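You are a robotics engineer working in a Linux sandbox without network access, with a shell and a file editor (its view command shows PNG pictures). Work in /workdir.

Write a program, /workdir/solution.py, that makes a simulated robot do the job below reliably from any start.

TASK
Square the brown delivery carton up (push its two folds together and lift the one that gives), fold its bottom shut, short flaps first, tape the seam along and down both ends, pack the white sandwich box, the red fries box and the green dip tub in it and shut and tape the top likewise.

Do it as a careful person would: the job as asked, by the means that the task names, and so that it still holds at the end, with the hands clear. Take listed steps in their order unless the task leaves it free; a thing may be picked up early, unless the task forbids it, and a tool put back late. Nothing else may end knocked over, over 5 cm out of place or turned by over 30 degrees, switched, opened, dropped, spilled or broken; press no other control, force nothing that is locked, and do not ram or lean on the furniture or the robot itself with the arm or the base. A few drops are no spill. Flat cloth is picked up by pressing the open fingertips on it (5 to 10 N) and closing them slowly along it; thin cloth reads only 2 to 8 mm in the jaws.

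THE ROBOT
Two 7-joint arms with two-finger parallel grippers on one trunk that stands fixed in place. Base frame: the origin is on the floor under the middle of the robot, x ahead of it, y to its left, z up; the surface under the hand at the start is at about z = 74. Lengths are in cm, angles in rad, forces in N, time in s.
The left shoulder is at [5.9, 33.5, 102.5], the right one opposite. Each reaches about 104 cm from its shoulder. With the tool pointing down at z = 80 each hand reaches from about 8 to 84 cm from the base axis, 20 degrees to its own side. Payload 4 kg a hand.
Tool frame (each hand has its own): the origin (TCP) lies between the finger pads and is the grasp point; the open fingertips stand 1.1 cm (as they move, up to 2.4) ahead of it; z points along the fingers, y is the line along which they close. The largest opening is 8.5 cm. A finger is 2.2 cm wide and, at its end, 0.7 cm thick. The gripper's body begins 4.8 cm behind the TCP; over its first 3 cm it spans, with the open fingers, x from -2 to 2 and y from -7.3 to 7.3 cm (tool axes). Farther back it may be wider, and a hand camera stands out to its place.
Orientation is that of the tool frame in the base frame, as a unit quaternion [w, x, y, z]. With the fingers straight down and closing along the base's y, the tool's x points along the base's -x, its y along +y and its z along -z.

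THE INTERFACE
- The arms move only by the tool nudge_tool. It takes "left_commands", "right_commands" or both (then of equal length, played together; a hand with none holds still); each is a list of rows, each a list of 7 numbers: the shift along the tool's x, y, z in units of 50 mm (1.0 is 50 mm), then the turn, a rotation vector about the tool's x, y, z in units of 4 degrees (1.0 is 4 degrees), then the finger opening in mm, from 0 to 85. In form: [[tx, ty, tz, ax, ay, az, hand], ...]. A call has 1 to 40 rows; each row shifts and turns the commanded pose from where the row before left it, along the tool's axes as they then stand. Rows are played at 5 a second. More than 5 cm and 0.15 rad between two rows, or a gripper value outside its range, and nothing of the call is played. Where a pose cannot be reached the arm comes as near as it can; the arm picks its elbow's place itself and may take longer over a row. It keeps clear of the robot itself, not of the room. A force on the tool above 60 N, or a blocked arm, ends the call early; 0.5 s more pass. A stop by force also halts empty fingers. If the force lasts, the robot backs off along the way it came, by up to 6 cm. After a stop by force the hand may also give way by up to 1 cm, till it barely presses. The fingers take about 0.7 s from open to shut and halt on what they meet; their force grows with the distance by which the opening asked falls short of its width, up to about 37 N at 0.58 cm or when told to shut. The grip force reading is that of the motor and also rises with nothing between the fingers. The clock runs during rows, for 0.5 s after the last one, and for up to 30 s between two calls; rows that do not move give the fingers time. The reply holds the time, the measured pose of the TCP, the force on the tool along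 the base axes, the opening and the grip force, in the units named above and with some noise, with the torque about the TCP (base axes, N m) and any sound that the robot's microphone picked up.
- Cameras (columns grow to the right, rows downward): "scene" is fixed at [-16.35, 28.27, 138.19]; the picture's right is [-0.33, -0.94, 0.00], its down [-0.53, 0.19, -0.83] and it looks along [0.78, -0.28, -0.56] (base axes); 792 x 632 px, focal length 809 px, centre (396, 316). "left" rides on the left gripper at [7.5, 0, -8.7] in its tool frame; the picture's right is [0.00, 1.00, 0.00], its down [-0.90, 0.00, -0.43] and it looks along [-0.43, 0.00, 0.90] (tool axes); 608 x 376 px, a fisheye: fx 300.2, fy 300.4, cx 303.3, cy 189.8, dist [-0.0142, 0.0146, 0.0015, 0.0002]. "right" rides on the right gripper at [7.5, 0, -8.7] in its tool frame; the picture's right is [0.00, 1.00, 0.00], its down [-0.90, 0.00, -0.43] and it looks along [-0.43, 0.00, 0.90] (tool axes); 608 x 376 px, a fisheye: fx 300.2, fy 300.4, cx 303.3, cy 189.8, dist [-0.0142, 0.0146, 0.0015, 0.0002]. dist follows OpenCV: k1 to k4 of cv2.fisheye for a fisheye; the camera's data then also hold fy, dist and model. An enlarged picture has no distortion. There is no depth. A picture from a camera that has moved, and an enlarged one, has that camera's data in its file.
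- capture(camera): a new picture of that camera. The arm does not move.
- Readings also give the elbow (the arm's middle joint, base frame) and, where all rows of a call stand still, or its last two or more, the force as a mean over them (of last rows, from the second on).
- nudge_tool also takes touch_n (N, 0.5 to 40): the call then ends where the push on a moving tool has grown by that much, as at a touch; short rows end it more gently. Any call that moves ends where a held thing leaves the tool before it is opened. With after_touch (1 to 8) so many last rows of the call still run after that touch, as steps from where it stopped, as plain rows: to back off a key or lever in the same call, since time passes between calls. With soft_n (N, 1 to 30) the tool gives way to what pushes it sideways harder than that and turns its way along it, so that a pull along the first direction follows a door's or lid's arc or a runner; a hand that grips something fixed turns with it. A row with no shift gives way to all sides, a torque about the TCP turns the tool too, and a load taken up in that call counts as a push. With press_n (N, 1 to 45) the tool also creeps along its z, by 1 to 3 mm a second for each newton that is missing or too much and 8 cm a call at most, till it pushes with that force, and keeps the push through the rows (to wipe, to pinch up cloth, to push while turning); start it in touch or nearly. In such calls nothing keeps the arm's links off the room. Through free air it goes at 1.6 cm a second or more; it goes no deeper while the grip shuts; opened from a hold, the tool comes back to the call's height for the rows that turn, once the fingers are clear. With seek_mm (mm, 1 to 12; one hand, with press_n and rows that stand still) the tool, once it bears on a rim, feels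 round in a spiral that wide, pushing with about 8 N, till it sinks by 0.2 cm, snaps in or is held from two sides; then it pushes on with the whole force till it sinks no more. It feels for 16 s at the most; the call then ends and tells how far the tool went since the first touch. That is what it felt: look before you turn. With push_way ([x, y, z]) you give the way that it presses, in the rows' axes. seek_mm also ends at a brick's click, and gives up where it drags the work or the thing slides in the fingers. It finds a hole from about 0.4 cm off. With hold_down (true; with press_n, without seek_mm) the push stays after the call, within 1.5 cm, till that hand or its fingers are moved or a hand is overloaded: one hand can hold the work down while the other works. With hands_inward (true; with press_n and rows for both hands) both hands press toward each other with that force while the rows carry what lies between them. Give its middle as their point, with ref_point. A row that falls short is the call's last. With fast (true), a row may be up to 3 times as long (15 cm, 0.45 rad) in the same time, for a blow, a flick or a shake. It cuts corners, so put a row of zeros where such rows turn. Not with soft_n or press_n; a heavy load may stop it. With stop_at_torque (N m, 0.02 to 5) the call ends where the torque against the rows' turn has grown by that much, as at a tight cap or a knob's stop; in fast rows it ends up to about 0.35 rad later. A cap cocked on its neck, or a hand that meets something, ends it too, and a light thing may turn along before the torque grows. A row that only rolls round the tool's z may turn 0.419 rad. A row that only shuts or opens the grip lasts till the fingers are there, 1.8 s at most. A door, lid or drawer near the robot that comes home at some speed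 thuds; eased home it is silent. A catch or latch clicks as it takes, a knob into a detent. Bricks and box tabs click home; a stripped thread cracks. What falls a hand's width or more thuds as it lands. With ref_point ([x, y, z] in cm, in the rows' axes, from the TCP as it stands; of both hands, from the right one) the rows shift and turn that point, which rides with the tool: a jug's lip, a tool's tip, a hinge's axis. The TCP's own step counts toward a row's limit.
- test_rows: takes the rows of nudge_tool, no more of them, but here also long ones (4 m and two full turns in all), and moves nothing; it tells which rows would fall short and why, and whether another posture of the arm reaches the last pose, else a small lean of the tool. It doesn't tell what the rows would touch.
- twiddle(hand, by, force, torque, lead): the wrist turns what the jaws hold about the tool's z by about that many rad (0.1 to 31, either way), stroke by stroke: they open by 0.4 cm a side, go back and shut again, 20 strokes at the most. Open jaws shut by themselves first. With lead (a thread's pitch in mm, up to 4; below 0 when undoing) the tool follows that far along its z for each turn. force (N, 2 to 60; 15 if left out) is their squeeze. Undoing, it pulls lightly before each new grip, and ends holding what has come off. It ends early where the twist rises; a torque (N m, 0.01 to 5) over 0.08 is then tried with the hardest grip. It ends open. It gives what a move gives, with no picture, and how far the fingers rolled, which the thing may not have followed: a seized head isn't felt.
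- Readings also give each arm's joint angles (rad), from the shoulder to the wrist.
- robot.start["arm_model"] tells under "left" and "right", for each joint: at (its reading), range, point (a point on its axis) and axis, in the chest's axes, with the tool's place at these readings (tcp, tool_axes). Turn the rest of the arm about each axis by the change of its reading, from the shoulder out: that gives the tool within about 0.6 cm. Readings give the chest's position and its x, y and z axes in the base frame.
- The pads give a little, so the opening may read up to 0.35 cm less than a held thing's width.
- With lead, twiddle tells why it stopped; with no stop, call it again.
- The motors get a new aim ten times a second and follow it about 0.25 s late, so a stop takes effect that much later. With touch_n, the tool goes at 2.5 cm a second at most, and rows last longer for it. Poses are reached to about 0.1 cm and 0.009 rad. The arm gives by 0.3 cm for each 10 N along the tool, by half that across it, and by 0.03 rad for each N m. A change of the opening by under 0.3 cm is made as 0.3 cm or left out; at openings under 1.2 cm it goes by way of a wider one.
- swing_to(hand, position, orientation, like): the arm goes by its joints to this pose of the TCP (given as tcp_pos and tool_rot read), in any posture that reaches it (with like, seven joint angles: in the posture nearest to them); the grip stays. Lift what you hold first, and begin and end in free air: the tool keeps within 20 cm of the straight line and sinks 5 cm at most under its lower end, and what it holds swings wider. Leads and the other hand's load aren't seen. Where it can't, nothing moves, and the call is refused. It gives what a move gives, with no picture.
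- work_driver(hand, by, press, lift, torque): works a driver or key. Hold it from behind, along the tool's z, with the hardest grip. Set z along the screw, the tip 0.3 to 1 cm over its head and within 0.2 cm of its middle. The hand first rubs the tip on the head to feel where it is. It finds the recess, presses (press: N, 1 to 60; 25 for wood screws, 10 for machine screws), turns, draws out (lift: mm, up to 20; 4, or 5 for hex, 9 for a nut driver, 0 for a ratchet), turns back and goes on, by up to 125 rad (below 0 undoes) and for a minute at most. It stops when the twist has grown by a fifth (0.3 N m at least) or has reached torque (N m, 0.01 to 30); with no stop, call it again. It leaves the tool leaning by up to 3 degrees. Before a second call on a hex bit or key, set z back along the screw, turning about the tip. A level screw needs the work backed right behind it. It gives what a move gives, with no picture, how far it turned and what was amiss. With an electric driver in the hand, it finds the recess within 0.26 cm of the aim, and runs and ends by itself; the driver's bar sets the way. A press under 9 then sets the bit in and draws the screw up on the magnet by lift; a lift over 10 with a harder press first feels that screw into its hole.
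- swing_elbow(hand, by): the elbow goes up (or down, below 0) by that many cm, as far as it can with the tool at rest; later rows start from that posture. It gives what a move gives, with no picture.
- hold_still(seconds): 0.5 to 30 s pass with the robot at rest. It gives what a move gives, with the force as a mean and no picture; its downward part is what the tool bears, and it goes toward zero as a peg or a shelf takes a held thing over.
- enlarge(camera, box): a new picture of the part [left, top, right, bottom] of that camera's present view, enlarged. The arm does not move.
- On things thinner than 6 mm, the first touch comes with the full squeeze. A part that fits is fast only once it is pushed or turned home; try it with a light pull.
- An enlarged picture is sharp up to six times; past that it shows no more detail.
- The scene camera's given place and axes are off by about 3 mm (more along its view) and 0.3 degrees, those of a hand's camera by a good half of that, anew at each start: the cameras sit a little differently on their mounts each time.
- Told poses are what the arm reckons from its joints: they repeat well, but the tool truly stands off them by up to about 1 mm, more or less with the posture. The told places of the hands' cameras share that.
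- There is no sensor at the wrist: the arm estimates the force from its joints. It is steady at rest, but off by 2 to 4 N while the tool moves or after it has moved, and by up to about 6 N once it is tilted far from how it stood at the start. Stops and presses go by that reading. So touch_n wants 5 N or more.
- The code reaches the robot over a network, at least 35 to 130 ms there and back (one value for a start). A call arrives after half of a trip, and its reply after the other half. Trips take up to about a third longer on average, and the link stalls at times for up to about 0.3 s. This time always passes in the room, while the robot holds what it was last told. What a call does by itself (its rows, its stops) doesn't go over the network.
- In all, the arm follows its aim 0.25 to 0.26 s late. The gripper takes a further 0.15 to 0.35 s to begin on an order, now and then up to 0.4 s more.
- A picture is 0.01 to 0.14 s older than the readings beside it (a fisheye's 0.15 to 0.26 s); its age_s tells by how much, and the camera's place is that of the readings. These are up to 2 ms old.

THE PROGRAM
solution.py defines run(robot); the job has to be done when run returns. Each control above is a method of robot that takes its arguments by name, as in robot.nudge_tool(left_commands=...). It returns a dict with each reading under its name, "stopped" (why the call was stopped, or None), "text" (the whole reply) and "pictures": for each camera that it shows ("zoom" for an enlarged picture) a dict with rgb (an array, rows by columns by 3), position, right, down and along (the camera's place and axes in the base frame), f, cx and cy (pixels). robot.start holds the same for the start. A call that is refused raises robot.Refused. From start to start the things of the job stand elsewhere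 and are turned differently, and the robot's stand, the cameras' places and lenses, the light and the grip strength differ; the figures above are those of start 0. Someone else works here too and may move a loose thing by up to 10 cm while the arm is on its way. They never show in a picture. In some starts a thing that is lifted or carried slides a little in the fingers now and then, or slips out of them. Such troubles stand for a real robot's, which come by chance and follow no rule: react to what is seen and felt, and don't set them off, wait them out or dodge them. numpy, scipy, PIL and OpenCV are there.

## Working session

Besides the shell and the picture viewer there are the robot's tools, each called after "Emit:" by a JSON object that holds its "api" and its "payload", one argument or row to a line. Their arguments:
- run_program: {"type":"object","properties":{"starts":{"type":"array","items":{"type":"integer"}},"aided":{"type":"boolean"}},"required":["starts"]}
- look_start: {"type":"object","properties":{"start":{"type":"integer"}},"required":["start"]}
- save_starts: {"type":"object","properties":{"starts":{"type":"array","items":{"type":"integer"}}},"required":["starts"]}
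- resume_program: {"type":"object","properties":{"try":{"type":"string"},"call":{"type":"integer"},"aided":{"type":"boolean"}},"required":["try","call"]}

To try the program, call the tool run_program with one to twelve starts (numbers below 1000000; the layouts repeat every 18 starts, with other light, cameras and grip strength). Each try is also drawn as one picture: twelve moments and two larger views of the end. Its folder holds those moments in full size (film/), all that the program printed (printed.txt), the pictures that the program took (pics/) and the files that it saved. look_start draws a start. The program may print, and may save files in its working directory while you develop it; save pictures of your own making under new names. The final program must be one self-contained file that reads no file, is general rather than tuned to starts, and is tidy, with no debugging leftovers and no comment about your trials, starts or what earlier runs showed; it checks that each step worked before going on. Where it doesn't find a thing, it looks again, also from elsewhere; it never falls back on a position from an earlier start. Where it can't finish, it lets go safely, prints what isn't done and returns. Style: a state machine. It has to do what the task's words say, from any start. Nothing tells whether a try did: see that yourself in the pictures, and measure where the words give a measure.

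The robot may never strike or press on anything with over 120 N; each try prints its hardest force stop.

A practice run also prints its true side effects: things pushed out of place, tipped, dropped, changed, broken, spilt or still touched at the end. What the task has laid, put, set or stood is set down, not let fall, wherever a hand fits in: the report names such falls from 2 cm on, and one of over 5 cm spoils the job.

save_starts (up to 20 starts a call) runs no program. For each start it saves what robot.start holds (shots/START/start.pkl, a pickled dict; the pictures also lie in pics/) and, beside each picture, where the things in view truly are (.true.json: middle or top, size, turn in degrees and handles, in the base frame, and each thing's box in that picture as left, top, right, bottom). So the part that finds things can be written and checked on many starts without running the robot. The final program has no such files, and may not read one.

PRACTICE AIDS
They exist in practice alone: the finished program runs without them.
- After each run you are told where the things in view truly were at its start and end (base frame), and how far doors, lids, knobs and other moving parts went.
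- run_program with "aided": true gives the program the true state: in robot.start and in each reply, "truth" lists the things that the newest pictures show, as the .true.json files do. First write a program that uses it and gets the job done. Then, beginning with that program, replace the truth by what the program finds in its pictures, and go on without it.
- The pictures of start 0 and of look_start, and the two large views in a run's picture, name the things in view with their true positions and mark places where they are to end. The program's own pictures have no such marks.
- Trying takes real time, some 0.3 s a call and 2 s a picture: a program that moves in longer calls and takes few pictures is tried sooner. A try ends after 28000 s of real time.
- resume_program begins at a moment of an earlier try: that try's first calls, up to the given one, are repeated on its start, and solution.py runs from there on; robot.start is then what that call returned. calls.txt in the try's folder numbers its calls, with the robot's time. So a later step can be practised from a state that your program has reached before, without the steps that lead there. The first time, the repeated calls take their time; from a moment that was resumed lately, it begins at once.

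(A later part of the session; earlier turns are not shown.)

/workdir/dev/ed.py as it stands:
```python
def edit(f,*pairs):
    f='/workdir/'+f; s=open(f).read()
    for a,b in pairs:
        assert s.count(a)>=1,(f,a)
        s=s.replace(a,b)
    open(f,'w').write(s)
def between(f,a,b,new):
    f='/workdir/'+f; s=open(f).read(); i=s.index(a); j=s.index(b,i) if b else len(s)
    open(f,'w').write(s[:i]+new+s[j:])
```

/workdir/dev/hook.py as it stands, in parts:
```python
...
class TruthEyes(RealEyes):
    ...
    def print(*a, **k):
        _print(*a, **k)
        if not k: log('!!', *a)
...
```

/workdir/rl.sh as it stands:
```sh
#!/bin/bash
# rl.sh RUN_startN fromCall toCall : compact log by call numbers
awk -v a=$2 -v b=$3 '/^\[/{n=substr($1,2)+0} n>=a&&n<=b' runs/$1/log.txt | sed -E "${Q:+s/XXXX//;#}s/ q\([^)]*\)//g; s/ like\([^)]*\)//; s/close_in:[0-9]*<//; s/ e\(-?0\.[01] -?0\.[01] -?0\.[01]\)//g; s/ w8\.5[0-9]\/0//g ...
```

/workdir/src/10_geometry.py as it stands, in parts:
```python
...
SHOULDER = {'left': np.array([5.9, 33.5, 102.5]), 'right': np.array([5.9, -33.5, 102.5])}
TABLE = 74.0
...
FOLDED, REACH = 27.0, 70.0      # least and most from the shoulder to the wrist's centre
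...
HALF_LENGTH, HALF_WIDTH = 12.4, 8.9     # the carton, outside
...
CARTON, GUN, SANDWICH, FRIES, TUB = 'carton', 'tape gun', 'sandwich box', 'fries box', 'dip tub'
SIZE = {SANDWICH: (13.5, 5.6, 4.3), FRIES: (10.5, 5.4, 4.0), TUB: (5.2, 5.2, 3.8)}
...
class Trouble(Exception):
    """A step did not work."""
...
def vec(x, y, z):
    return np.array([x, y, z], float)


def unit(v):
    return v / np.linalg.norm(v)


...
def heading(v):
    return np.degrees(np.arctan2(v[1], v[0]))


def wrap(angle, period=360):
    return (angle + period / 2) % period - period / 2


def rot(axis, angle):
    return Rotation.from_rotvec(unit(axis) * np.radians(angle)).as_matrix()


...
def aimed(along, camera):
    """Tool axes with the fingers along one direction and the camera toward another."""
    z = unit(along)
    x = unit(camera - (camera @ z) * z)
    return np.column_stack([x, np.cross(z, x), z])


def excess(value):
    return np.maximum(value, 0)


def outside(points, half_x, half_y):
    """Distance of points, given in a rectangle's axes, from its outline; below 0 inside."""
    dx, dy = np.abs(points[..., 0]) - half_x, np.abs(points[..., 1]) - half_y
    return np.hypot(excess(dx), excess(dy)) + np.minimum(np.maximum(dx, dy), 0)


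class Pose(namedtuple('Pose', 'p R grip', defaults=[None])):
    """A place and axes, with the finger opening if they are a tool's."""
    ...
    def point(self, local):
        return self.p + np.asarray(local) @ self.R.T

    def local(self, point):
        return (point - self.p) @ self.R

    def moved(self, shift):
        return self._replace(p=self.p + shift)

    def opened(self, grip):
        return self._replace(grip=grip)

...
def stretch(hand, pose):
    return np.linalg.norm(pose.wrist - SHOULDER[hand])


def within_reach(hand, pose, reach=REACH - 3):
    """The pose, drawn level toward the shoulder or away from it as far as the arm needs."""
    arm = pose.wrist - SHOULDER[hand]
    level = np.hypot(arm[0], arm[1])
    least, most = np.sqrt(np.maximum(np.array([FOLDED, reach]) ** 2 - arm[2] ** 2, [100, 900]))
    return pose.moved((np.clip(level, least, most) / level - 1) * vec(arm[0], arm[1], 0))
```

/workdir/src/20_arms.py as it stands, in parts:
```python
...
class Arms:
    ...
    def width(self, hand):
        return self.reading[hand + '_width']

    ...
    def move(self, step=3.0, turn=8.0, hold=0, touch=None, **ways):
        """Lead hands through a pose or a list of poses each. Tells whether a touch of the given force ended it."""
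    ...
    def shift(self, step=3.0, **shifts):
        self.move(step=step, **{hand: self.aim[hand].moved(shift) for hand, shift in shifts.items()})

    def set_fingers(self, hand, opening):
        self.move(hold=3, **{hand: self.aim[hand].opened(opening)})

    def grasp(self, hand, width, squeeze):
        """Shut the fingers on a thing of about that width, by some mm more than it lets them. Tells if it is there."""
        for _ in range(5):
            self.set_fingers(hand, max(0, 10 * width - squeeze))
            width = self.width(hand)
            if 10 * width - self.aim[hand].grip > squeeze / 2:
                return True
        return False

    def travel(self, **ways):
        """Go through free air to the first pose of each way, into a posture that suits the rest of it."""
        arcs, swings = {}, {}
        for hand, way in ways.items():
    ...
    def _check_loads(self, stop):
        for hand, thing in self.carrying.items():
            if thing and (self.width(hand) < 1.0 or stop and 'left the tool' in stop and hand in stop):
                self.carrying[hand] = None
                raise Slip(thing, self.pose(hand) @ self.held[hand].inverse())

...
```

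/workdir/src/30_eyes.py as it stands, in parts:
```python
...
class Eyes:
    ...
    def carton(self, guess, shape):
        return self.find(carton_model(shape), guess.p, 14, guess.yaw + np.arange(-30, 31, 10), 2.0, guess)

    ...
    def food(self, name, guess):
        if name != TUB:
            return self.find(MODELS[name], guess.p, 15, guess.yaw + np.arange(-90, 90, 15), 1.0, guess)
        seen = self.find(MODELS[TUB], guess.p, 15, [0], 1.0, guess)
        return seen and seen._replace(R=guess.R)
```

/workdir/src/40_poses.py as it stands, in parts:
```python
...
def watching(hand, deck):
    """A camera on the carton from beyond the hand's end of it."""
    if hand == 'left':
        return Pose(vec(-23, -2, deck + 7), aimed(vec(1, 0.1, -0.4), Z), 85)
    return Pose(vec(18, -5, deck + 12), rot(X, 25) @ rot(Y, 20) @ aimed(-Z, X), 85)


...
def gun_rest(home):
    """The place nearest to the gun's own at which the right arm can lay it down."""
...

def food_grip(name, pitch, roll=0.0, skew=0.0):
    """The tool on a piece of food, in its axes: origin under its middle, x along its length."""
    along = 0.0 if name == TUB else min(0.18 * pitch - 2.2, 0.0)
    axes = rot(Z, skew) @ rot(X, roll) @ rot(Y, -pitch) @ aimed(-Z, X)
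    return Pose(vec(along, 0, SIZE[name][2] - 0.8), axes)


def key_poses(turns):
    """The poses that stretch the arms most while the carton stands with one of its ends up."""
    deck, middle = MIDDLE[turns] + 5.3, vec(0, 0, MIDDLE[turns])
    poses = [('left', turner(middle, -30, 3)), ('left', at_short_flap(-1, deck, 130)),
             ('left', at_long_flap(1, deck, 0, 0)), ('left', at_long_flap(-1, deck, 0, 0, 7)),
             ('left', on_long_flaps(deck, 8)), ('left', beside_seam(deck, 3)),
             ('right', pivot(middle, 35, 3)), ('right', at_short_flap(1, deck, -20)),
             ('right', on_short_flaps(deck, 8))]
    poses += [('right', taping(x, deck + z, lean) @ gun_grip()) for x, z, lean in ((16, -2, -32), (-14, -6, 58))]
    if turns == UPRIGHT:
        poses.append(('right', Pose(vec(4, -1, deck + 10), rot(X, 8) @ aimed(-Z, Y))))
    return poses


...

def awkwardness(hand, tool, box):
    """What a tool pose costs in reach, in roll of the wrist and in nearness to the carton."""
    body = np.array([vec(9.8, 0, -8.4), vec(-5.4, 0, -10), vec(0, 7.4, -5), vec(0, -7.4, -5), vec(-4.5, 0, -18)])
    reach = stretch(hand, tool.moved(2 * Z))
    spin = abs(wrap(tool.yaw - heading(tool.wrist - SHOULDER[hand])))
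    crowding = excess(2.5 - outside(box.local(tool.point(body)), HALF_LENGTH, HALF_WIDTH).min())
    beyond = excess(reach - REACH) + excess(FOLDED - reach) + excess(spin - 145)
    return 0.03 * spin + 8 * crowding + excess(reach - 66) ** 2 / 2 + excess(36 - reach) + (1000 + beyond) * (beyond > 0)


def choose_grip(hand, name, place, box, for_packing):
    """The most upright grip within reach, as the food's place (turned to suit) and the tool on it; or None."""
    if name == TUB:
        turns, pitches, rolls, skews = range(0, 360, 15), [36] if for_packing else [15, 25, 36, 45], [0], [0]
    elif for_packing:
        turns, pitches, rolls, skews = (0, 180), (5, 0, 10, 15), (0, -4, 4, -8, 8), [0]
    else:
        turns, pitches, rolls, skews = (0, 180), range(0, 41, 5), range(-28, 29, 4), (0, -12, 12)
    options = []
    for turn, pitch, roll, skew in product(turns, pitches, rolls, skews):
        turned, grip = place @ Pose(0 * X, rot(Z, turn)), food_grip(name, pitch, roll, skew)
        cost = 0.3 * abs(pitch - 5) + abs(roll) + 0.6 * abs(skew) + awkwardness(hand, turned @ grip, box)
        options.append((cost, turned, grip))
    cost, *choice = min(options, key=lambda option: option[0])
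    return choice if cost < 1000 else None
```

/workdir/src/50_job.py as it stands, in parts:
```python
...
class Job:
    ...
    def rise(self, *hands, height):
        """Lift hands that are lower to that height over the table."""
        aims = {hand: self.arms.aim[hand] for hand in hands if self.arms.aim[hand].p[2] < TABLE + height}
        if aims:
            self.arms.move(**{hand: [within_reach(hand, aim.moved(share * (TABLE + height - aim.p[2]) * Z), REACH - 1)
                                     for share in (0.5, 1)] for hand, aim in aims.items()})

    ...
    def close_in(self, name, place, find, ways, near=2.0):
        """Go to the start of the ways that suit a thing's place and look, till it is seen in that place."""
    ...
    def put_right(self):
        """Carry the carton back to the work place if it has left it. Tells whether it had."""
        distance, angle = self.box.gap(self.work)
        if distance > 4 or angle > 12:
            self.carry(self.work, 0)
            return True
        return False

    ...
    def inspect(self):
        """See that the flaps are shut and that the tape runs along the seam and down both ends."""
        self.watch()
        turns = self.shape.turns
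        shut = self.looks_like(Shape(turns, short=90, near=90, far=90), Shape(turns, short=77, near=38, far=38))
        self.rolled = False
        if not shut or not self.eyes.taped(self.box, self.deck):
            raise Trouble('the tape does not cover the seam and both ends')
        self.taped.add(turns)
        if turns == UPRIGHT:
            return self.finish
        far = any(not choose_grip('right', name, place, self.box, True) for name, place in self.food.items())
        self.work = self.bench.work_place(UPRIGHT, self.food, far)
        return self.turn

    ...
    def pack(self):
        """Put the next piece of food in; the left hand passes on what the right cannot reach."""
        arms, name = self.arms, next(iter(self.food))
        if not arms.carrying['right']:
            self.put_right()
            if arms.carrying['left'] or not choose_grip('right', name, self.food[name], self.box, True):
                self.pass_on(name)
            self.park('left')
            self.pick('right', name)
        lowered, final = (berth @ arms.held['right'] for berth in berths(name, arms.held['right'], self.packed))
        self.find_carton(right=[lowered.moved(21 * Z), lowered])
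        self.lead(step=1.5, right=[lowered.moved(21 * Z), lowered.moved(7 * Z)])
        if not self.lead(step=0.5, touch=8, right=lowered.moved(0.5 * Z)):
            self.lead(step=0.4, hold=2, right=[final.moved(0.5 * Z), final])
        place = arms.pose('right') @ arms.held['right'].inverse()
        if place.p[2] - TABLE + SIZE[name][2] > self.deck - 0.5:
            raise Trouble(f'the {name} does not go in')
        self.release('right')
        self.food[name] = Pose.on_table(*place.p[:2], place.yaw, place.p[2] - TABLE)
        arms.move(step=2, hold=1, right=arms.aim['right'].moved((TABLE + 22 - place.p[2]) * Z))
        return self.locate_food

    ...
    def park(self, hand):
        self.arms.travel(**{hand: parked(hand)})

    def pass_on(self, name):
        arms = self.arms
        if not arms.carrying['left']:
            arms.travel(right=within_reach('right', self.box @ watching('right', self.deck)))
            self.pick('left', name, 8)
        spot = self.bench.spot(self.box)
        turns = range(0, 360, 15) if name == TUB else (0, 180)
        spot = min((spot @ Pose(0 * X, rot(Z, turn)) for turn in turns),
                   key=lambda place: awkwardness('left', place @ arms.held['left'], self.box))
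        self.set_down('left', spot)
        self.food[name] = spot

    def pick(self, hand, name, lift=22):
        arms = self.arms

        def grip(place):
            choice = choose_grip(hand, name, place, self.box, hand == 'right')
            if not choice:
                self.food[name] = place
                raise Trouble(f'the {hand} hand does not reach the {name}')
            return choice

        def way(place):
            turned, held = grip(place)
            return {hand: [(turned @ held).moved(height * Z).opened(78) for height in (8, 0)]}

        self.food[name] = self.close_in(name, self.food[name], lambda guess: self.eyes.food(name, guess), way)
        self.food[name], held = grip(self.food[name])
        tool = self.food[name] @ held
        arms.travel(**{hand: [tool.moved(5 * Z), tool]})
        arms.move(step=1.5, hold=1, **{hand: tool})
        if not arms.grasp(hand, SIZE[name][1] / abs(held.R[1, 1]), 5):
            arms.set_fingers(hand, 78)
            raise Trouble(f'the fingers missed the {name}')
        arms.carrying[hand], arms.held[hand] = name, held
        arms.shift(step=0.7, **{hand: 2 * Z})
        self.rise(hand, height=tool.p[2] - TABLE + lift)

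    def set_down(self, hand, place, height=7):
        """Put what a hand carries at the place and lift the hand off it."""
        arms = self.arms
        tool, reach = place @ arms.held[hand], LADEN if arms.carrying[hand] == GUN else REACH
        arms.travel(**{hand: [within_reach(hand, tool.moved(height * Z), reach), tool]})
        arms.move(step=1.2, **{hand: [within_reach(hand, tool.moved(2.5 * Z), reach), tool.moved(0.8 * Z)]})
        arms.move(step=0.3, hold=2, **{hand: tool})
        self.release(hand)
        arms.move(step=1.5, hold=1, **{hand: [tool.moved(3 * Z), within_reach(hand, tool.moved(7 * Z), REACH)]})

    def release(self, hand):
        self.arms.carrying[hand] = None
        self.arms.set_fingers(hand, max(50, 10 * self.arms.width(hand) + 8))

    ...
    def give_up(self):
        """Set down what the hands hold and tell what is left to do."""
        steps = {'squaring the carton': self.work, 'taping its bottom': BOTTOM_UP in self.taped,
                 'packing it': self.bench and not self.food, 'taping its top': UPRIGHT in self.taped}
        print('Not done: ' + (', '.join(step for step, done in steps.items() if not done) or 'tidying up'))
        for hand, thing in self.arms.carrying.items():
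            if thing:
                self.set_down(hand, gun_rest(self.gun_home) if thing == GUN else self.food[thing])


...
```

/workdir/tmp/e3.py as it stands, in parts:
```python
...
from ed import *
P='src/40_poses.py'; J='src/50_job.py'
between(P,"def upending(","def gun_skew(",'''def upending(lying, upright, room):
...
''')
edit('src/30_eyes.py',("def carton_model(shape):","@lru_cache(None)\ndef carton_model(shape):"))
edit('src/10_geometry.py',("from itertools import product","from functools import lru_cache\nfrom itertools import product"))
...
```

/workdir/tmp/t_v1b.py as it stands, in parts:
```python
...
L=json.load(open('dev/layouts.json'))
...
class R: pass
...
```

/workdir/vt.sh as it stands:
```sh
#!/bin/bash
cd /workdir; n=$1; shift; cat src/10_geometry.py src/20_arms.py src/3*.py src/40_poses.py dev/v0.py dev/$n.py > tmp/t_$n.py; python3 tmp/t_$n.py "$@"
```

```bash
cd /workdir && ./vt.sh v7 runs/029_start10/look_0440_taped.pkl runs/029_start10/look_0509_taped.pkl; W=170 ./rl.sh 029_start10 385 428
```

```text
[385] 800s tape:395 |l p(-5.2 -0.0 13.3) e(0.3 -0.0 -6.0) F(1 -1 12) w8.16/3  d(0.5 0.1) 1 in(-3.6 1.6 5.9)
[386] 802s tape:396 |l p(-5.2 0.0 11.9) e(0.3 0.0 -0.4) F(-3 -2 23) w8.32/10  d(0.5 0.1) 1 in(-3.6 1.7 6.0)
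[387] 804s tape:398 |r e(-1.5 -0.9 -3.8) F(2 -2 -5) ROL(15.49 -0.07 -4.59) w2.20/34  d(0.5 0.1) 1 in(-3.5 1.6 6.0)
[388] 806s land:20<tape:399 |r e(-1.0 -0.0 0.0) F(2 -2 -6) ROL(14.70 -0.13 -4.69) w2.20/34  d(0.5 0.1) 1 in(-3.6 1.7 6.0)
[389] 807s land:20<tape:399 |r e(-0.1 -0.1 0.2) F(4 -3 -5) ROL(14.59 -0.19 -4.59) w2.20/34
[390] 808s land:20<tape:399 |r F(4 -2 -5) ROL(14.52 -0.15 -4.71) w2.20/34 ['rip']  d(0.5 0.1) 1 in(-3.5 1.7 6.0)
[391] 810s roll:31<tape:400 |r e(0.0 -0.1 2.3) F(6 -4 -6) ROL(14.47 -0.21 -2.63) w2.20/34 ['snap, rip']  d(0.5 0.1) 1 in(-3.6 1.8 6.0)
[392] 812s roll:31<tape:400 |r e(0.3 -0.2 2.3) F(5 -3 -5) ROL(14.45 -0.24 -0.47) w2.20/34 ['rip']  d(0.5 0.1) 1 in(-3.5 1.8 6.0)
[393] 818s lift:41<tape:401 |r e(-15.2 0.0 7.9) F(-0 -3 -6) ROL(11.44 -0.12 2.73) w2.20/33  d(0.5 0.1) 1 in(-3.6 1.7 6.0)
[394] 820s land:20<tape:402 |r e(-0.0 0.0 -0.4) F(2 -3 -3) ROL(11.39 -0.10 2.17) w2.20/34  d(0.5 0.1) 1 in(-3.5 1.7 6.0)
[395] 821s land:20<tape:402 |r F(1 -2 2) ROL(11.39 -0.10 2.15) w2.20/34 ['rip']  d(0.5 0.1) 1 in(-3.5 1.7 5.9)
[396] 823s roll:31<tape:403 |r e(-2.7 0.1 0.4) F(4 -2 4) ROL(8.93 0.15 2.13) w2.20/34  d(0.5 0.1) 1 in(-3.5 1.7 6.0)
[397] 824s land:20<roll:37 |r e(0.1 0.1 0.6) F(3 -3 8) ROL(8.94 0.13 2.12) w2.20/34  d(0.5 0.1) 1 in(-3.5 1.8 6.0)
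[398] 827s roll:31<tape:403 |r e(-2.7 0.1 0.9) F(1 -2 6) ROL(6.28 0.23 2.11) w2.20/34  d(0.5 0.1) 1 in(-3.6 1.8 6.0)
[399] 828s land:20<roll:37 |r e(0.1 0.1 0.9) F(0 -3 9) ROL(6.24 0.26 2.10) w2.20/34  d(0.5 0.1) 1 in(-3.6 1.8 5.9)
[400] 830s roll:31<tape:403 |r e(-2.6 0.1 1.1) F(4 -1 9) ROL(3.57 0.37 2.09) w2.20/34  d(0.5 0.1) 1 in(-3.5 1.8 6.0)
[401] 832s tape:404 |l p(-5.6 -0.0 14.3) e(-0.1 -0.0 4.2) F(0 -2 -1)
[402] 834s tape:405 |l p(-7.3 6.6 16.0) e(-1.8 6.6 1.7) F(-0 -1 1)  d(0.5 0.1) 1 in(-3.6 1.8 6.0)
[403] 837s tape:406 |l p(-7.3 6.6 12.8) e(-0.1 -0.1 -3.2) F(-4 -4 18)  d(0.5 0.1) 1 in(-3.6 1.8 5.9)
[404] 840s roll:31<tape:407 |r e(-4.3 0.1 1.1) F(4 -2 5) ROL(0.35 0.23 2.11) w2.20/34 ['snap']  d(0.5 0.1) 1 in(-3.6 1.8 6.0)
[405] 841s land:20<roll:37 |r e(0.1 0.1 0.9) F(4 -4 8) ROL(0.35 0.26 2.10) w2.20/34
[406] 844s roll:31<tape:407 |r e(-4.2 0.1 0.9) F(2 -4 8) ROL(-2.35 0.28 2.05) w2.20/34  d(0.5 0.1) 1 in(-3.6 1.7 6.0)
[407] 847s roll:31<tape:407 |r e(-4.2 0.1 0.8) F(2 -2 3) ROL(-5.47 0.22 2.07) w2.20/34
[408] 848s land:20<roll:37 |r e(0.1 0.1 0.8) F(1 -3 6) ROL(-5.48 0.25 2.05) w2.20/34  d(0.5 0.1) 1 in(-3.6 1.8 6.0)
[409] 851s roll:31<tape:407 |r e(-4.1 0.1 0.6) F(1 -2 7) ROL(-8.26 0.20 1.96) w2.20/34  d(0.5 0.1) 1 in(-3.6 1.7 5.9)
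[410] 852s land:20<roll:37 |r e(0.2 0.1 0.9) F(2 -3 10) ROL(-8.25 0.18 1.98) w2.20/34  d(0.5 0.1) 1 in(-3.6 1.8 6.0)
[411] 855s roll:31<tape:407 |r e(-3.7 -0.0 0.4) F(4 -6 4) ROL(-10.52 -0.24 1.71) w2.32/34 ['rip']  d(0.5 0.1) 1 in(-3.6 2.0 5.9)
[412] 861s lift:41<tape:408 |r e(-11.8 0.1 -7.2) F(1 -3 -6) ROL(-15.28 -0.09 -0.83) w2.20/34 ['rip']  d(0.5 0.1) 1 in(-4.0 1.8 5.7)
[413] 862s land:20<tape:409 |r e(0.8 0.1 0.3) F(-0 -3 -5) ROL(-14.51 -0.08 -0.82) w2.20/34
[414] 863s land:20<tape:409 |r e(0.3 0.1 0.3) F(-1 -2 -6) ROL(-14.30 -0.08 -0.80) w2.20/34  d(0.5 0.1) 1 in(-4.0 1.7 5.7)
   SLIDE tape gun (-3.7 1.7 5.9) -> (-4.0 1.7 5.7)
[415] 865s land:20<tape:409 |r e(0.3 0.1 0.3) F(-3 -2 -7) ROL(-14.09 -0.06 -0.85) w2.20/34
[416] 866s land:20<tape:409 |r e(0.2 0.1 0.3) F(-4 -2 -6) ROL(-14.00 -0.06 -0.96) w2.20/34
[417] 868s land:20<tape:409 |r e(0.1 0.0 0.3) F(-6 -2 -5) ROL(-13.94 -0.03 -1.07) w2.20/33 ['rip']
[418] 869s roll:31<tape:410 |r e(-0.0 0.0 -1.5) F(-6 -3 -5) ROL(-13.86 0.04 -2.83) w2.20/34 ['rip']  d(0.5 0.1) 1 in(-4.0 1.6 5.8)
[419] 871s roll:31<tape:410 |r e(-0.3 -0.0 -1.5) F(-4 -1 -5) ROL(-13.86 -0.05 -4.62) w2.20/34 ['rip, snap, rip']  d(0.5 0.2) 1 in(-4.0 1.6 5.7)
[420] 873s cut_tape:421<tape:411 |r e(2.1 0.1 2.4) F(-5 -3 -6) ROL(-13.67 -0.12 -4.59) w2.20/34  d(0.5 0.2) 1 in(-4.0 1.7 5.7)
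[421] 875s cut_tape:421<tape:411 |r e(1.0 0.0 1.1) F(-4 -3 -6) ROL(-13.65 -0.01 -4.59) w2.20/34 ['snap']
[422] 876s cut_tape:424<tape:411 |r e(-3.1 0.1 0.2) F(1 -4 -4) ROL(-16.33 -0.02 -4.38) w2.20/34
[423] 881s cut_tape:425<tape:411 |r e(51.5 0.1 13.4) F(1 -4 -5) ROL(20.24 0.12 5.20) w2.20/34  d(0.5 0.2) 1 in(-4.0 1.7 5.8)
[424] 883s tape:414 |l p(-7.4 6.6 16.9) e(-0.1 -0.1 5.5) F(0 -1 -1)  d(0.5 0.2) 1 in(-3.9 1.5 5.7)
[425] 884s tape:415 |l p(-17.4 6.6 21.0) e(-10.1 -0.1 4.0) F(1 -3 0)  d(0.5 0.2) 1 in(-4.0 1.6 5.7)
>> return_gun at call 425
[426] 891s return_gun:432 |r p(32.4 7.5 7.0) e(9.2 7.5 -28.4) F(2 -3 -4) w2.20/34  d(0.5 0.2) 1 in(-4.2 1.7 5.7)
[427] 895s set_down:534<return_gun:433 |r p(32.4 7.5 7.1) F(2 -2 -5) w2.20/34
[428] 897s set_down:535<return_gun:433 |r p(35.6 10.3 4.3) e(3.2 2.8 -2.9) F(0 -4 1) w2.20/34  d(0.5 0.2) 1 in(-4.2 1.6 5.8)
```

View /workdir/tmp/m.png

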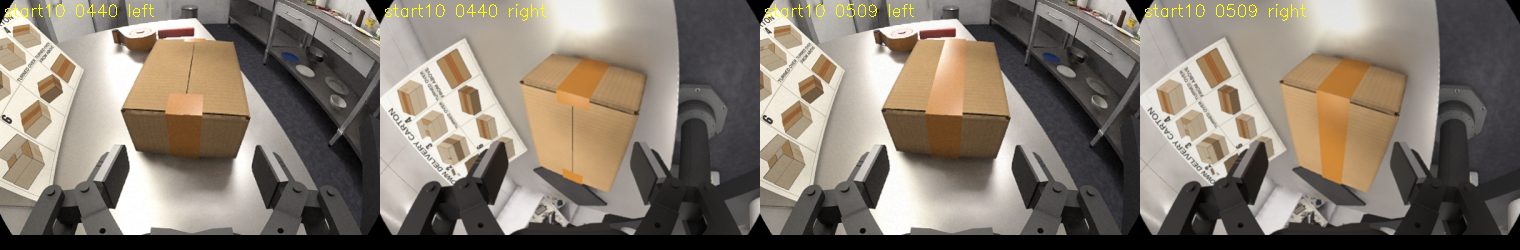

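```bash
cd /workdir && grep -n '>> fetch' runs/029_start10/log.txt; W=170 ./rl.sh 029_start10 367 380; for s in 0 3 6 7 11 13 16 1 4 5 10 17; do echo $s $(grep -E 'tape:39[0-9]* \|r|fetch_gun:38' runs/029_start$s/log.txt | grep -o ' in([^)]*)' | tr -d '\n'); done; grep -h 'see gun' runs/029_start*/log.txt | cut -c1-90 | head -60
```

```text
83:>> fetch_gun at call 98
346:>> fetch_gun at call 369
422:>> fetch_gun at call 445
[370] 766s fetch_gun:368 |r p(35.0 9.1 10.0) e(16.7 14.3 -12.6) F(1 -3 -1) w5.52/0  d(-0.1 -0.2) -0
   see gun  (94.5 -37.0) 38 err(-0.9 -0.2) -1.1 (0.74 1.00 10902.20) 4.8s
[374] 773s fetch_gun:370 |r p(35.2 10.1 3.0) e(0.2 1.0 -7.0) F(0 -0 -1) w5.52/0
[375] 775s fetch_gun:371 |r p(35.1 10.1 3.0) F(0 -0 -0) w2.20/34
[376] 778s fetch_gun:376 |r p(31.9 7.2 6.0) e(-3.2 -3.0 3.0) F(2 -1 -6) w2.20/34  d(-0.1 -0.2) -0 in(-3.7 1.7 5.9)
>> tape at call 376
[377] 784s tape:392 |r e(-2.4 -7.3 19.0) F(-2 -2 -4) ROL(22.87 -0.10 -4.49) w2.20/34  d(-0.1 -0.2) -0 in(-3.6 1.6 5.9)
[378] 786s find_carton:157 swing_to |l p(-26.0 17.3 14.5) e(-7.0 13.0 -0.9) F(0 -2 -1) w4.00/0  d(-0.1 -0.2) -0 in(-3.5 1.7 6.0)
[379] 790s find_carton:157 swing_to |l p(-14.6 17.2 21.9) e(11.4 -0.0 7.4) F(0 -1 -2) w4.00/0
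[380] 793s find_carton:157 swing_to |l p(-5.6 0.1 24.2) e(9.0 -17.2 2.3) F(1 -2 -1) w4.00/0
0 in(-3.8 1.7 3.8) in(-3.8 1.7 3.8) in(-3.8 1.8 3.9) in(-3.8 1.7 3.8) in(-3.8 1.7 3.9) in(-3.9 1.8 3.9) in(-3.8 1.7 3.9) in(-3.8 1.7 3.9) in(-3.8 1.7 3.9) in(-3.8 1.7 4.0) in(-3.8 1.7 3.9) in(-3.8 1.7 4.1) in(-3.8 1.7 3.9) in(-3.8 1.7 4.0) in(-3.8 1.8 3.9)
3 in(-4.0 1.8 4.2) in(-4.0 1.7 4.2) in(-4.1 1.7 4.2) in(-4.0 1.7 4.2) in(-4.1 1.7 4.2) in(-4.0 1.8 4.2) in(-4.0 1.7 4.2) in(-4.1 1.7 4.2) in(-4.1 1.8 4.2) in(-4.0 1.8 4.3)
6 in(-4.1 1.8 4.2) in(-4.0 1.7 4.3) in(-4.1 1.7 4.3) in(-4.1 1.8 4.3) in(-4.0 1.7 4.3) in(-4.1 1.8 4.3) in(-4.1 1.8 4.2) in(-4.0 1.7 4.3) in(-4.1 1.8 4.2) in(-4.0 1.8 4.3)
7 in(-4.3 1.7 4.4) in(-4.2 1.7 4.4) in(-4.2 1.7 4.5) in(-4.3 1.8 4.4) in(-4.3 1.7 4.4) in(-4.2 1.7 4.4) in(-4.3 1.7 4.4)
11 in(-3.7 1.7 3.9) in(-3.7 1.8 3.9) in(-3.7 1.7 3.9) in(-3.6 1.7 3.9) in(-3.7 1.7 3.9) in(-3.6 1.7 4.0) in(-3.6 1.7 3.9) in(-3.7 1.8 3.9) in(-3.8 1.7 4.0) in(-3.7 1.8 4.0) in(-3.7 1.7 3.9) in(-3.8 1.7 4.0) in(-3.7 1.7 3.9) in(-3.7 1.8 4.0) in(-3.7 1.7 4.0)
13 in(-3.8 1.6 4.0) in(-3.8 1.6 4.0) in(-3.8 1.7 4.0) in(-3.7 1.7 4.0) in(-3.8 1.7 3.9) in(-3.8 1.7 4.0) in(-3.7 1.6 4.0) in(-3.7 1.7 4.0) in(-3.9 1.7 4.0) in(-4.0 1.7 3.9) in(-3.9 1.7 4.0) in(-4.0 1.7 4.0) in(-3.9 1.7 4.0) in(-4.0 1.7 4.0) in(-3.9 1.7 4.0)
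16 in(-4.3 1.7 4.5) in(-4.2 1.8 4.5) in(-4.2 1.7 4.5) in(-4.2 1.8 4.5) in(-4.3 1.8 4.4) in(-4.7 1.8 4.8) in(-4.7 1.7 4.8) in(-4.7 1.8 4.8) in(-4.7 1.8 4.9)
1 in(-3.9 1.8 4.5) in(-3.9 1.8 4.5) in(-4.0 1.8 4.5) in(-4.0 1.7 4.4) in(-3.9 1.8 4.4) in(-4.0 1.8 4.5) in(-3.9 1.8 4.5) in(-3.9 1.8 4.4) in(-4.0 1.8 4.3) in(-4.0 1.7 4.3) in(-4.0 1.8 4.3) in(-4.0 1.7 4.3) in(-3.9 1.7 4.3) in(-3.9 1.8 4.3)
4 in(-3.9 1.7 4.3) in(-3.9 1.7 4.4) in(-3.9 1.8 4.4) in(-3.9 1.7 4.4) in(-3.9 1.7 4.3) in(-3.9 1.7 4.4) in(-4.0 1.7 4.6) in(-4.0 1.7 4.6) in(-4.1 1.7 4.6) in(-4.1 1.8 4.5) in(-4.1 1.7 4.5) in(-4.1 1.8 4.6)
5 in(-4.0 1.7 4.2) in(-4.0 1.7 4.1) in(-3.9 1.7 4.2) in(-4.0 1.7 4.2) in(-4.0 1.7 4.1) in(-3.8 1.7 4.0) in(-3.8 1.8 4.1) in(-3.8 1.7 4.0) in(-3.8 1.7 4.1) in(-3.8 1.7 4.0)
10 in(-4.3 1.7 5.4) in(-4.4 1.7 5.4) in(-4.4 1.7 5.3) in(-4.4 1.6 5.3) in(-4.4 1.7 5.4) in(-4.4 1.6 5.4) in(-4.4 1.7 5.4) in(-4.3 1.7 5.4) in(-4.4 1.7 5.3) in(-4.4 1.7 5.4) in(-3.6 1.6 5.9) in(-3.5 1.6 6.0) in(-3.6 1.7 6.0) in(-3.5 1.7 6.0) in(-4.5 1.7 5.0) in(-4.6 1.7 5.1) in(-4.5 1.7 5.1) in(-4.5 1.7 5.0) in(-4.5 1.7 5.1)
17 in(-4.2 1.7 4.3) in(-4.1 1.7 4.3) in(-4.2 1.7 4.3) in(-4.1 1.7 4.3) in(-4.2 1.7 4.4) in(-4.2 1.7 4.3) in(-4.0 1.7 4.1) in(-4.0 1.6 4.1) in(-4.0 1.7 4.1) in(-4.1 1.7 4.1) in(-4.0 1.7 4.2) in(-4.0 1.7 4.1)
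   see gun  (92.0 -27.6) 34 err(0.2 -0.1) -0.9 (0.72 0.91 11189.20) 4.3s
   see gun  (92.3 -27.8) 33 err(0.2 -0.1) -1.0 (0.70 1.00 11013.40) 5.0s
   see gun  (92.3 -27.8) 33 err(0.2 -0.1) -0.7 (0.77 0.99 11093.60) 4.5s
   see gun  (92.3 -27.6) 33 err(0.2 0.0) 0.1 (0.53 0.97 13249.80) 4.0s
   see gun  (69.8 -66.4) 20 err(-0.3 0.1) -1.1 (0.84 1.00 11017.60) 3.8s
   see gun  (70.0 -66.6) 18 err(-0.3 -0.1) -1.8 (0.92 1.00 10694.00) 1.1s
   see gun  (70.2 -66.4) 18 err(-0.1 -0.0) -1.8 (0.86 1.00 10874.20) 1.0s
   see gun  (69.8 -66.6) 19 err(-0.3 0.0) -1.3 (0.92 1.00 10563.60) 0.9s
   see gun  (94.2 -37.8) 42 err(-1.2 -0.3) -2.5 (0.79 0.97 11677.80) 4.1s
   see gun  (94.6 -36.8) 39 err(-0.7 -0.1) -0.4 (0.57 1.00 11593.20) 3.5s
   see gun  (94.5 -37.0) 38 err(-0.9 -0.2) -1.1 (0.74 1.00 10902.20) 4.8s
   see gun  (94.5 -37.1) 38 err(-0.8 -0.2) -1.1 (0.49 0.99 12268.20) 3.8s
   see gun  (94.4 -37.2) 38 err(-1.0 -0.1) -0.6 (0.71 1.00 11233.40) 4.0s
   see gun  (94.4 -37.3) 38 err(-0.8 -0.2) -1.1 (0.49 0.99 12393.00) 5.1s
   see gun  (94.9 -34.8) 15 err(0.4 0.1) 0.3 (0.87 1.00 12680.80) 1.3s
   see gun  (95.0 -35.1) 14 err(0.2 -0.1) -0.6 (0.86 1.00 11975.40) 1.2s
   see gun  (95.1 -35.1) 14 err(0.3 -0.1) -0.6 (0.87 1.00 11336.00) 1.1s
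   see gun  (95.1 -35.2) 14 err(0.2 -0.1) -0.8 (0.74 0.99 13233.60) 4.2s
   see gun  (95.0 -36.6) 44 err(0.2 0.0) -1.2 (0.88 0.99 13568.00) 1.1s
   see gun  (95.1 -35.8) 38 err(0.2 0.1) -0.2 (0.79 1.00 11982.00) 3.4s
   see gun  (95.1 -35.8) 37 err(0.2 0.0) -0.6 (0.88 1.00 11153.00) 1.0s
   see gun  (94.8 -36.1) 37 err(0.1 0.1) -1.0 (0.64 0.96 12645.00) 4.7s
   see gun  (94.5 -37.1) 44 err(-0.4 0.0) -1.5 (0.82 1.00 13080.00) 3.9s
   see gun  (94.5 -36.8) 36 err(-0.5 -0.0) -0.7 (0.62 1.00 11900.60) 4.2s
   see gun  (94.6 -36.9) 36 err(-0.5 -0.1) -1.1 (0.81 1.00 11264.20) 4.1s
   see gun  (95.1 -36.4) 36 err(-0.2 -0.1) -0.7 (0.49 1.00 13115.60) 5.1s
   see gun  (99.1 -35.3) 53 err(0.3 -0.1) -1.4 (0.87 0.83 26118.00) 0.9s
   see gun  (97.4 -35.0) 33 err(-0.1 -0.0) -1.1 (0.88 1.00 12179.80) 1.1s
   see gun  (97.4 -34.9) 33 err(-0.1 0.1) -0.7 (0.91 1.00 11603.80) 1.3s
   see gun  (97.7 -34.7) 33 err(-0.0 0.0) -0.7 (0.69 1.00 13274.80) 4.3s
   see gun  (93.0 -35.4) 54 err(-0.3 -0.0) -0.8 (0.85 0.99 16941.00) 5.2s
   see gun  (93.1 -35.3) 41 err(-0.2 -0.0) -0.7 (0.70 0.99 11835.00) 4.2s
   see gun  (94.6 -37.0) 44 err(-0.3 0.0) -0.9 (0.82 1.00 13743.40) 4.9s
   see gun  (94.6 -36.6) 37 err(-0.2 -0.2) -0.9 (0.65 0.99 12125.80) 4.3s
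   see gun  (94.5 -36.7) 37 err(-0.3 -0.2) -0.9 (0.84 0.99 11365.80) 3.9s
   see gun  (94.6 -36.5) 38 err(-0.2 0.0) -0.5 (0.58 1.00 13006.60) 4.6s
   see gun  (95.6 -38.2) 29 err(-0.1 -0.0) -1.0 (0.86 1.00 10597.00) 1.0s
   see gun  (96.0 -38.2) 28 err(0.1 0.2) -0.2 (0.72 1.00 12008.40) 3.8s
   see gun  (96.0 -38.2) 28 err(0.1 0.1) -0.3 (0.87 1.00 11192.00) 1.1s
   see gun  (95.9 -38.3) 28 err(0.0 0.0) -0.9 (0.62 0.98 12607.40) 4.3s
   see gun  (92.1 -31.9) 46 err(-0.2 0.3) -0.6 (0.83 0.99 11016.40) 4.2s
   see gun  (92.4 -32.0) 43 err(-0.2 0.3) -0.0 (0.91 0.99 12414.60) 1.0s
   see gun  (92.4 -31.9) 43 err(-0.2 0.3) -0.0 (0.82 0.99 11155.80) 4.6s
   see gun  (92.4 -31.9) 43 err(-0.1 0.3) -0.0 (0.66 0.99 13118.40) 4.5s
   see gun  (69.9 -64.3) -14 err(-0.4 -0.3) -1.1 (0.79 1.00 10980.00) 3.6s
   see gun  (70.1 -65.0) -15 err(-0.3 -0.4) -1.4 (0.89 1.00 10334.00) 1.1s
```

```bash
cd /workdir
cp -r src tmp/src_029; cat dev/ed.py; cat dev/edges.json | head -c 600; echo; cat dry.sh; grep -n 'choose_grip\|food_grip' -r dev/*.py | cut -c1-120
cat > tmp/e.py <<'E'
import sys; sys.path.insert(0,'dev')
from ed import *
between('src/40_poses.py','def food_grip','def key_poses','''def food_grip(name, pitch, roll=0.0, skew=0.0, along=0.0):
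    """The tool on a piece of food, in its axes: origin under its middle, x along its length."""
    return Pose(vec(along, 0, SIZE[name][2] - 0.8), rot(Z, skew) @ rot(X, roll) @ rot(Y, -pitch) @ aimed(-Z, X))


def over(tool, height):
    """The tool raised in the plane between its fingers."""
    return tool.moved(height * unit(Z - tool.R[2, 1] * tool.R[:, 1]))


''')
s=open('src/40_poses.py').read()
s=s[:s.index('def awkwardness')]+'''def awkwardness(hand, tool, box):
    """What a tool pose costs in reach, in roll of the wrist and in nearness to the carton."""
    body = np.array([vec(9.8, 0, -8.4), vec(-5.4, 0, -10), vec(0, 7.4, -5), vec(0, -7.4, -5), vec(-4.5, 0, -18)])
    reach = stretch(hand, tool.moved(2 * Z))
    spin = abs(wrap(tool.yaw - heading(tool.wrist - SHOULDER[hand])))
    crowding = excess(2.5 - outside(box.local(tool.point(body)), HALF_LENGTH, HALF_WIDTH).min())
    beyond = excess(reach - REACH - 2 * (hand == 'left')) + excess(FOLDED - reach) + excess(spin - 145)
    return 0.03 * spin + 8 * crowding + excess(reach - 66) ** 2 / 2 + excess(36 - reach) + (1000 + beyond) * (beyond > 0)


FINGERS = np.vstack([np.linspace(vec(x, side * a, b), vec(x, side * c, d), 5) for x, side in product((-1.3, 1.3), (-1, 1))
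                     for a, b, c, d in ((4.6, 1.3, 4.9, -2), (4.9, -2, 7.3, -3.6), (7.4, -4.2, 7.5, -8.5))])


def jostling(tool, food):
    """How deep the backs of the open fingers would reach into pieces of food."""
    depths = [0.0]
    for name, place in food.items():
        (length, width, height), points = SIZE[name], place.local(tool.point(FINGERS))
        depths.append(np.minimum(-outside(points, length / 2, width / 2), height - points[:, 2]).max() + 0.3)
    return max(depths)


def choose_grip(hand, name, food, box):
    """The most upright grip that is free, as the food's place (turned to suit) and the tool on it; or None.

    The right hand has only those grips with which it fits into the carton."""
    if name == TUB:
        grips = [(pitch, 0, 0, 0) for pitch in ([36] if hand == 'right' else [15, 25, 36, 45])]
    elif hand == 'right':
        grips = [(pitch, roll, 0, min(0.18 * pitch - 2.2, 0)) for pitch, roll in product(range(0, 16, 5), range(-8, 9, 4))]
    else:
        grips = list(product(range(0, 41, 10), range(-24, 25, 4), (0, -10, 10), (0, -2, -3.5)))
    options, others = [], {other: place for other, place in food.items() if other != name}
    for turn, (pitch, roll, skew, along) in product(range(0, 360, 15 if name == TUB else 180), grips):
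        turned, grip = food[name] @ Pose(0 * X, rot(Z, turn)), food_grip(name, pitch, roll, skew, along)
        cost = 0.3 * abs(pitch - 5) + abs(roll) + 0.6 * abs(skew) + abs(along) + awkwardness(hand, turned @ grip, box)
        if cost < 1000:
            options.append((cost + 40 * jostling(turned @ grip, others), turned, grip))
    return min(options, key=lambda option: option[0])[1:] if options else None
'''
open('src/40_poses.py','w').write(s)
edit('src/20_arms.py',("""            width = self.width(hand)
            if 10 * width - self.aim[hand].grip > squeeze / 2:
                return True
        return False
""","""            width = self.width(hand)
            if self.gripping(hand):
                return True
        return False

    def gripping(self, hand):
        return self.width(hand) > max(1.0, self.aim[hand].grip / 10 + 0.2)
"""),("if thing and (self.width(hand) < 1.0 or stop","if thing and (not self.gripping(hand) or stop"))
edit('src/30_eyes.py',("guess.p, 15, guess.yaw + np.arange(-90, 90, 15)","guess.p, 22, guess.yaw + np.arange(-90, 90, 15)"),("guess.p, 15, [0], 1.0, guess","guess.p, 22, [0], 1.0, guess"))
edit('src/50_job.py',
("""        far = any(not choose_grip('right', name, place, self.box, True) for name, place in self.food.items())
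""","""        far = not all(choose_grip('right', name, self.food, self.box) for name in self.food)
"""),
("""        if not arms.carrying['right']:
            self.put_right()
            if arms.carrying['left'] or not choose_grip('right', name, self.food[name], self.box, True):
                self.pass_on(name)
            self.park('left')
            self.pick('right', name)
""","""        self.put_back()
        self.put_right()
        if not choose_grip('right', name, self.food, self.box):
            self.pass_on(name)
        self.park('left')
        self.pick('right', name)
"""),
("""        if not arms.carrying['left']:
            arms.travel(right=within_reach('right', self.box @ watching('right', self.deck)))
            self.pick('left', name, 8)
""","""        arms.travel(right=within_reach('right', self.box @ watching('right', self.deck)))
        self.pick('left', name, 8)
"""),
("""        for hand, thing in self.arms.carrying.items():
            if thing:
                self.set_down(hand, gun_rest(self.gun_home) if thing == GUN else self.food[thing])
""","""        self.put_back()
"""),
("""    def release(self, hand):""","""    def put_back(self):
        \"\"\"Set down what the hands hold where it came from.\"\"\"
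        for hand, thing in self.arms.carrying.items():
            if thing:
                self.set_down(hand, gun_rest(self.gun_home) if thing == GUN else self.food[thing])

    def release(self, hand):"""),
("""        arms.move(step=0.3, hold=2, **{hand: tool})
        self.release(hand)""","""        arms.move(step=0.3, hold=2, **{hand: tool})
        self.release(hand)"""),
("""        arms.move(step=1.2, **{hand: [within_reach(hand, tool.moved(2.5 * Z), reach), tool.moved(0.8 * Z)]})
        arms.move(step=0.3, hold=2, **{hand: tool})
        self.release(hand)
        arms.move(step=1.5, hold=1, **{hand: [tool.moved(3 * Z), within_reach(hand, tool.moved(7 * Z), REACH)]})
""","""        arms.move(step=1.2, **{hand: within_reach(hand, tool.moved(3 * Z), reach)})
        arms.move(step=0.5, hold=2, touch=12, **{hand: [tool.moved(0.8 * Z), tool.moved(0.4 * Z), tool]})
        self.release(hand)
        tool = arms.aim[hand]
        arms.move(step=1.5, hold=1, **{hand: [over(tool, 3), within_reach(hand, over(tool, 7), REACH)]})
"""))
between('src/50_job.py','    def pick(self','    def set_down','''    def pick(self, hand, name, lift=22):
        arms = self.arms

        def grip(place):
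            self.food[name] = place
            choice = choose_grip(hand, name, self.food, self.box)
            if not choice:
                raise Trouble(f'the {hand} hand does not reach the {name}')
            return choice

        def way(place):
            turned, held = grip(place)
            return {hand: [over(turned @ held, height).opened(78) for height in (8, 0)]}

        self.food[name], held = grip(self.close_in(name, self.food[name], lambda guess: self.eyes.food(name, guess), way))
        tool = self.food[name] @ held
        arms.travel(**{hand: [over(tool, 5), tool]})
        if arms.move(step=0.5, hold=1, touch=7, **{hand: tool}):
            raise Trouble(f'the fingers do not get down round the {name}')
        if not arms.grasp(hand, SIZE[name][1], 5):
            arms.set_fingers(hand, 78)
            raise Trouble(f'the fingers missed the {name}')
        arms.carrying[hand], arms.held[hand] = name, held
        arms.shift(step=0.7, **{hand: 2 * Z})
        self.rise(hand, height=tool.p[2] - TABLE + lift)

''')
E
python3 tmp/e.py
cat > dev/v20.py <<'E'
import glob
for s in range(18):
    lay=L[str(s)] if isinstance(L,dict) else L[s]
    if s==0: print(lay)
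E
./vt.sh v20 | cut -c1-600
```

```text
def edit(f,*pairs):
    f='/workdir/'+f; s=open(f).read()
    for a,b in pairs:
        assert s.count(a)>=1,(f,a)
        s=s.replace(a,b)
    open(f,'w').write(s)
def between(f,a,b,new):
    f='/workdir/'+f; s=open(f).read(); i=s.index(a); j=s.index(b,i) if b else len(s)
    open(f,'w').write(s[:i]+new+s[j:])
{"0": [-45.0, 19.744426355853392], "1": [-90.0, 44.4], "2": [-45.0, 24.67138161802344], "3": [-45.0, 19.590620433565952], "4": [-45.0, 14.26686142824235], "5": [-45.0, 14.47127701597078], "6": [-45.0, 19.54737008100568], "7": [-90.0, 44.55], "8": [-45.0, 14.708892449920654], "9": [-90.0, 44.900000000000006], "10": [-45.0, 14.365389565666213], "11": [-45.0, 19.628131265463168], "12": [-90.0, 39.5], "13": [-45.0, 14.76686142824235], "14": [-90.0, 44.75], "15": [-90.0, 49.75], "16": [-45.0, 14.51686142824235], "17": [-46.0, 19.918249774910464]}
#!/bin/bash
cd /workdir; cat src/*.py > tmp/t_dry$$.py; echo 'import os' >> tmp/t_dry$$.py; cat dev/v0.py dev/dry.py >> tmp/t_dry$$.py; OMP_NUM_THREADS=1 python3 tmp/t_dry$$.py "$@"; rm tmp/t_dry$$.py
dev/p1.py:14:    far=[k for k in food if not choose_grip('right',k,food[k],w1,True)]
dev/p1.py:25:        h='left' if k in far else 'right'; g=choose_grip(h,k,food[k],w3,k not in far)
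dev/v0.py:13:            if t: a.held[h]=gun_grip() if t==GUN else food_grip(t,36 if t==TUB else 5)
{'brown delivery carton': {'name': 'brown delivery carton', 'centre': [59.9, -4.4, 74.2], 'size': [24.0, 10.1, 0.4], 'yaw': -61.0, 'tilt': 0, 'foot_top_z': [74.0, 74.3], 'box': [138, 137, 180, 195]}, 'white sandwich box': {'name': 'white sandwich box', 'centre': [51.8, 20.3, 77.3], 'size': [13.5, 5.6, 4.3], 'yaw': -159.0, 'tilt': 0, 'foot_top_z': [75.2, 79.5], 'box': [196, 100, 283, 215]}, 'brown delivery carton inside': {'name': 'brown delivery carton inside', 'top': [56.0, -6.5, 82.8], 'size': [22.8, 15.8], 'yaw': -61.0}, 'red fries box': {'name': 'red fries box', 'centre': [48.7, 29.2, 77.2
```

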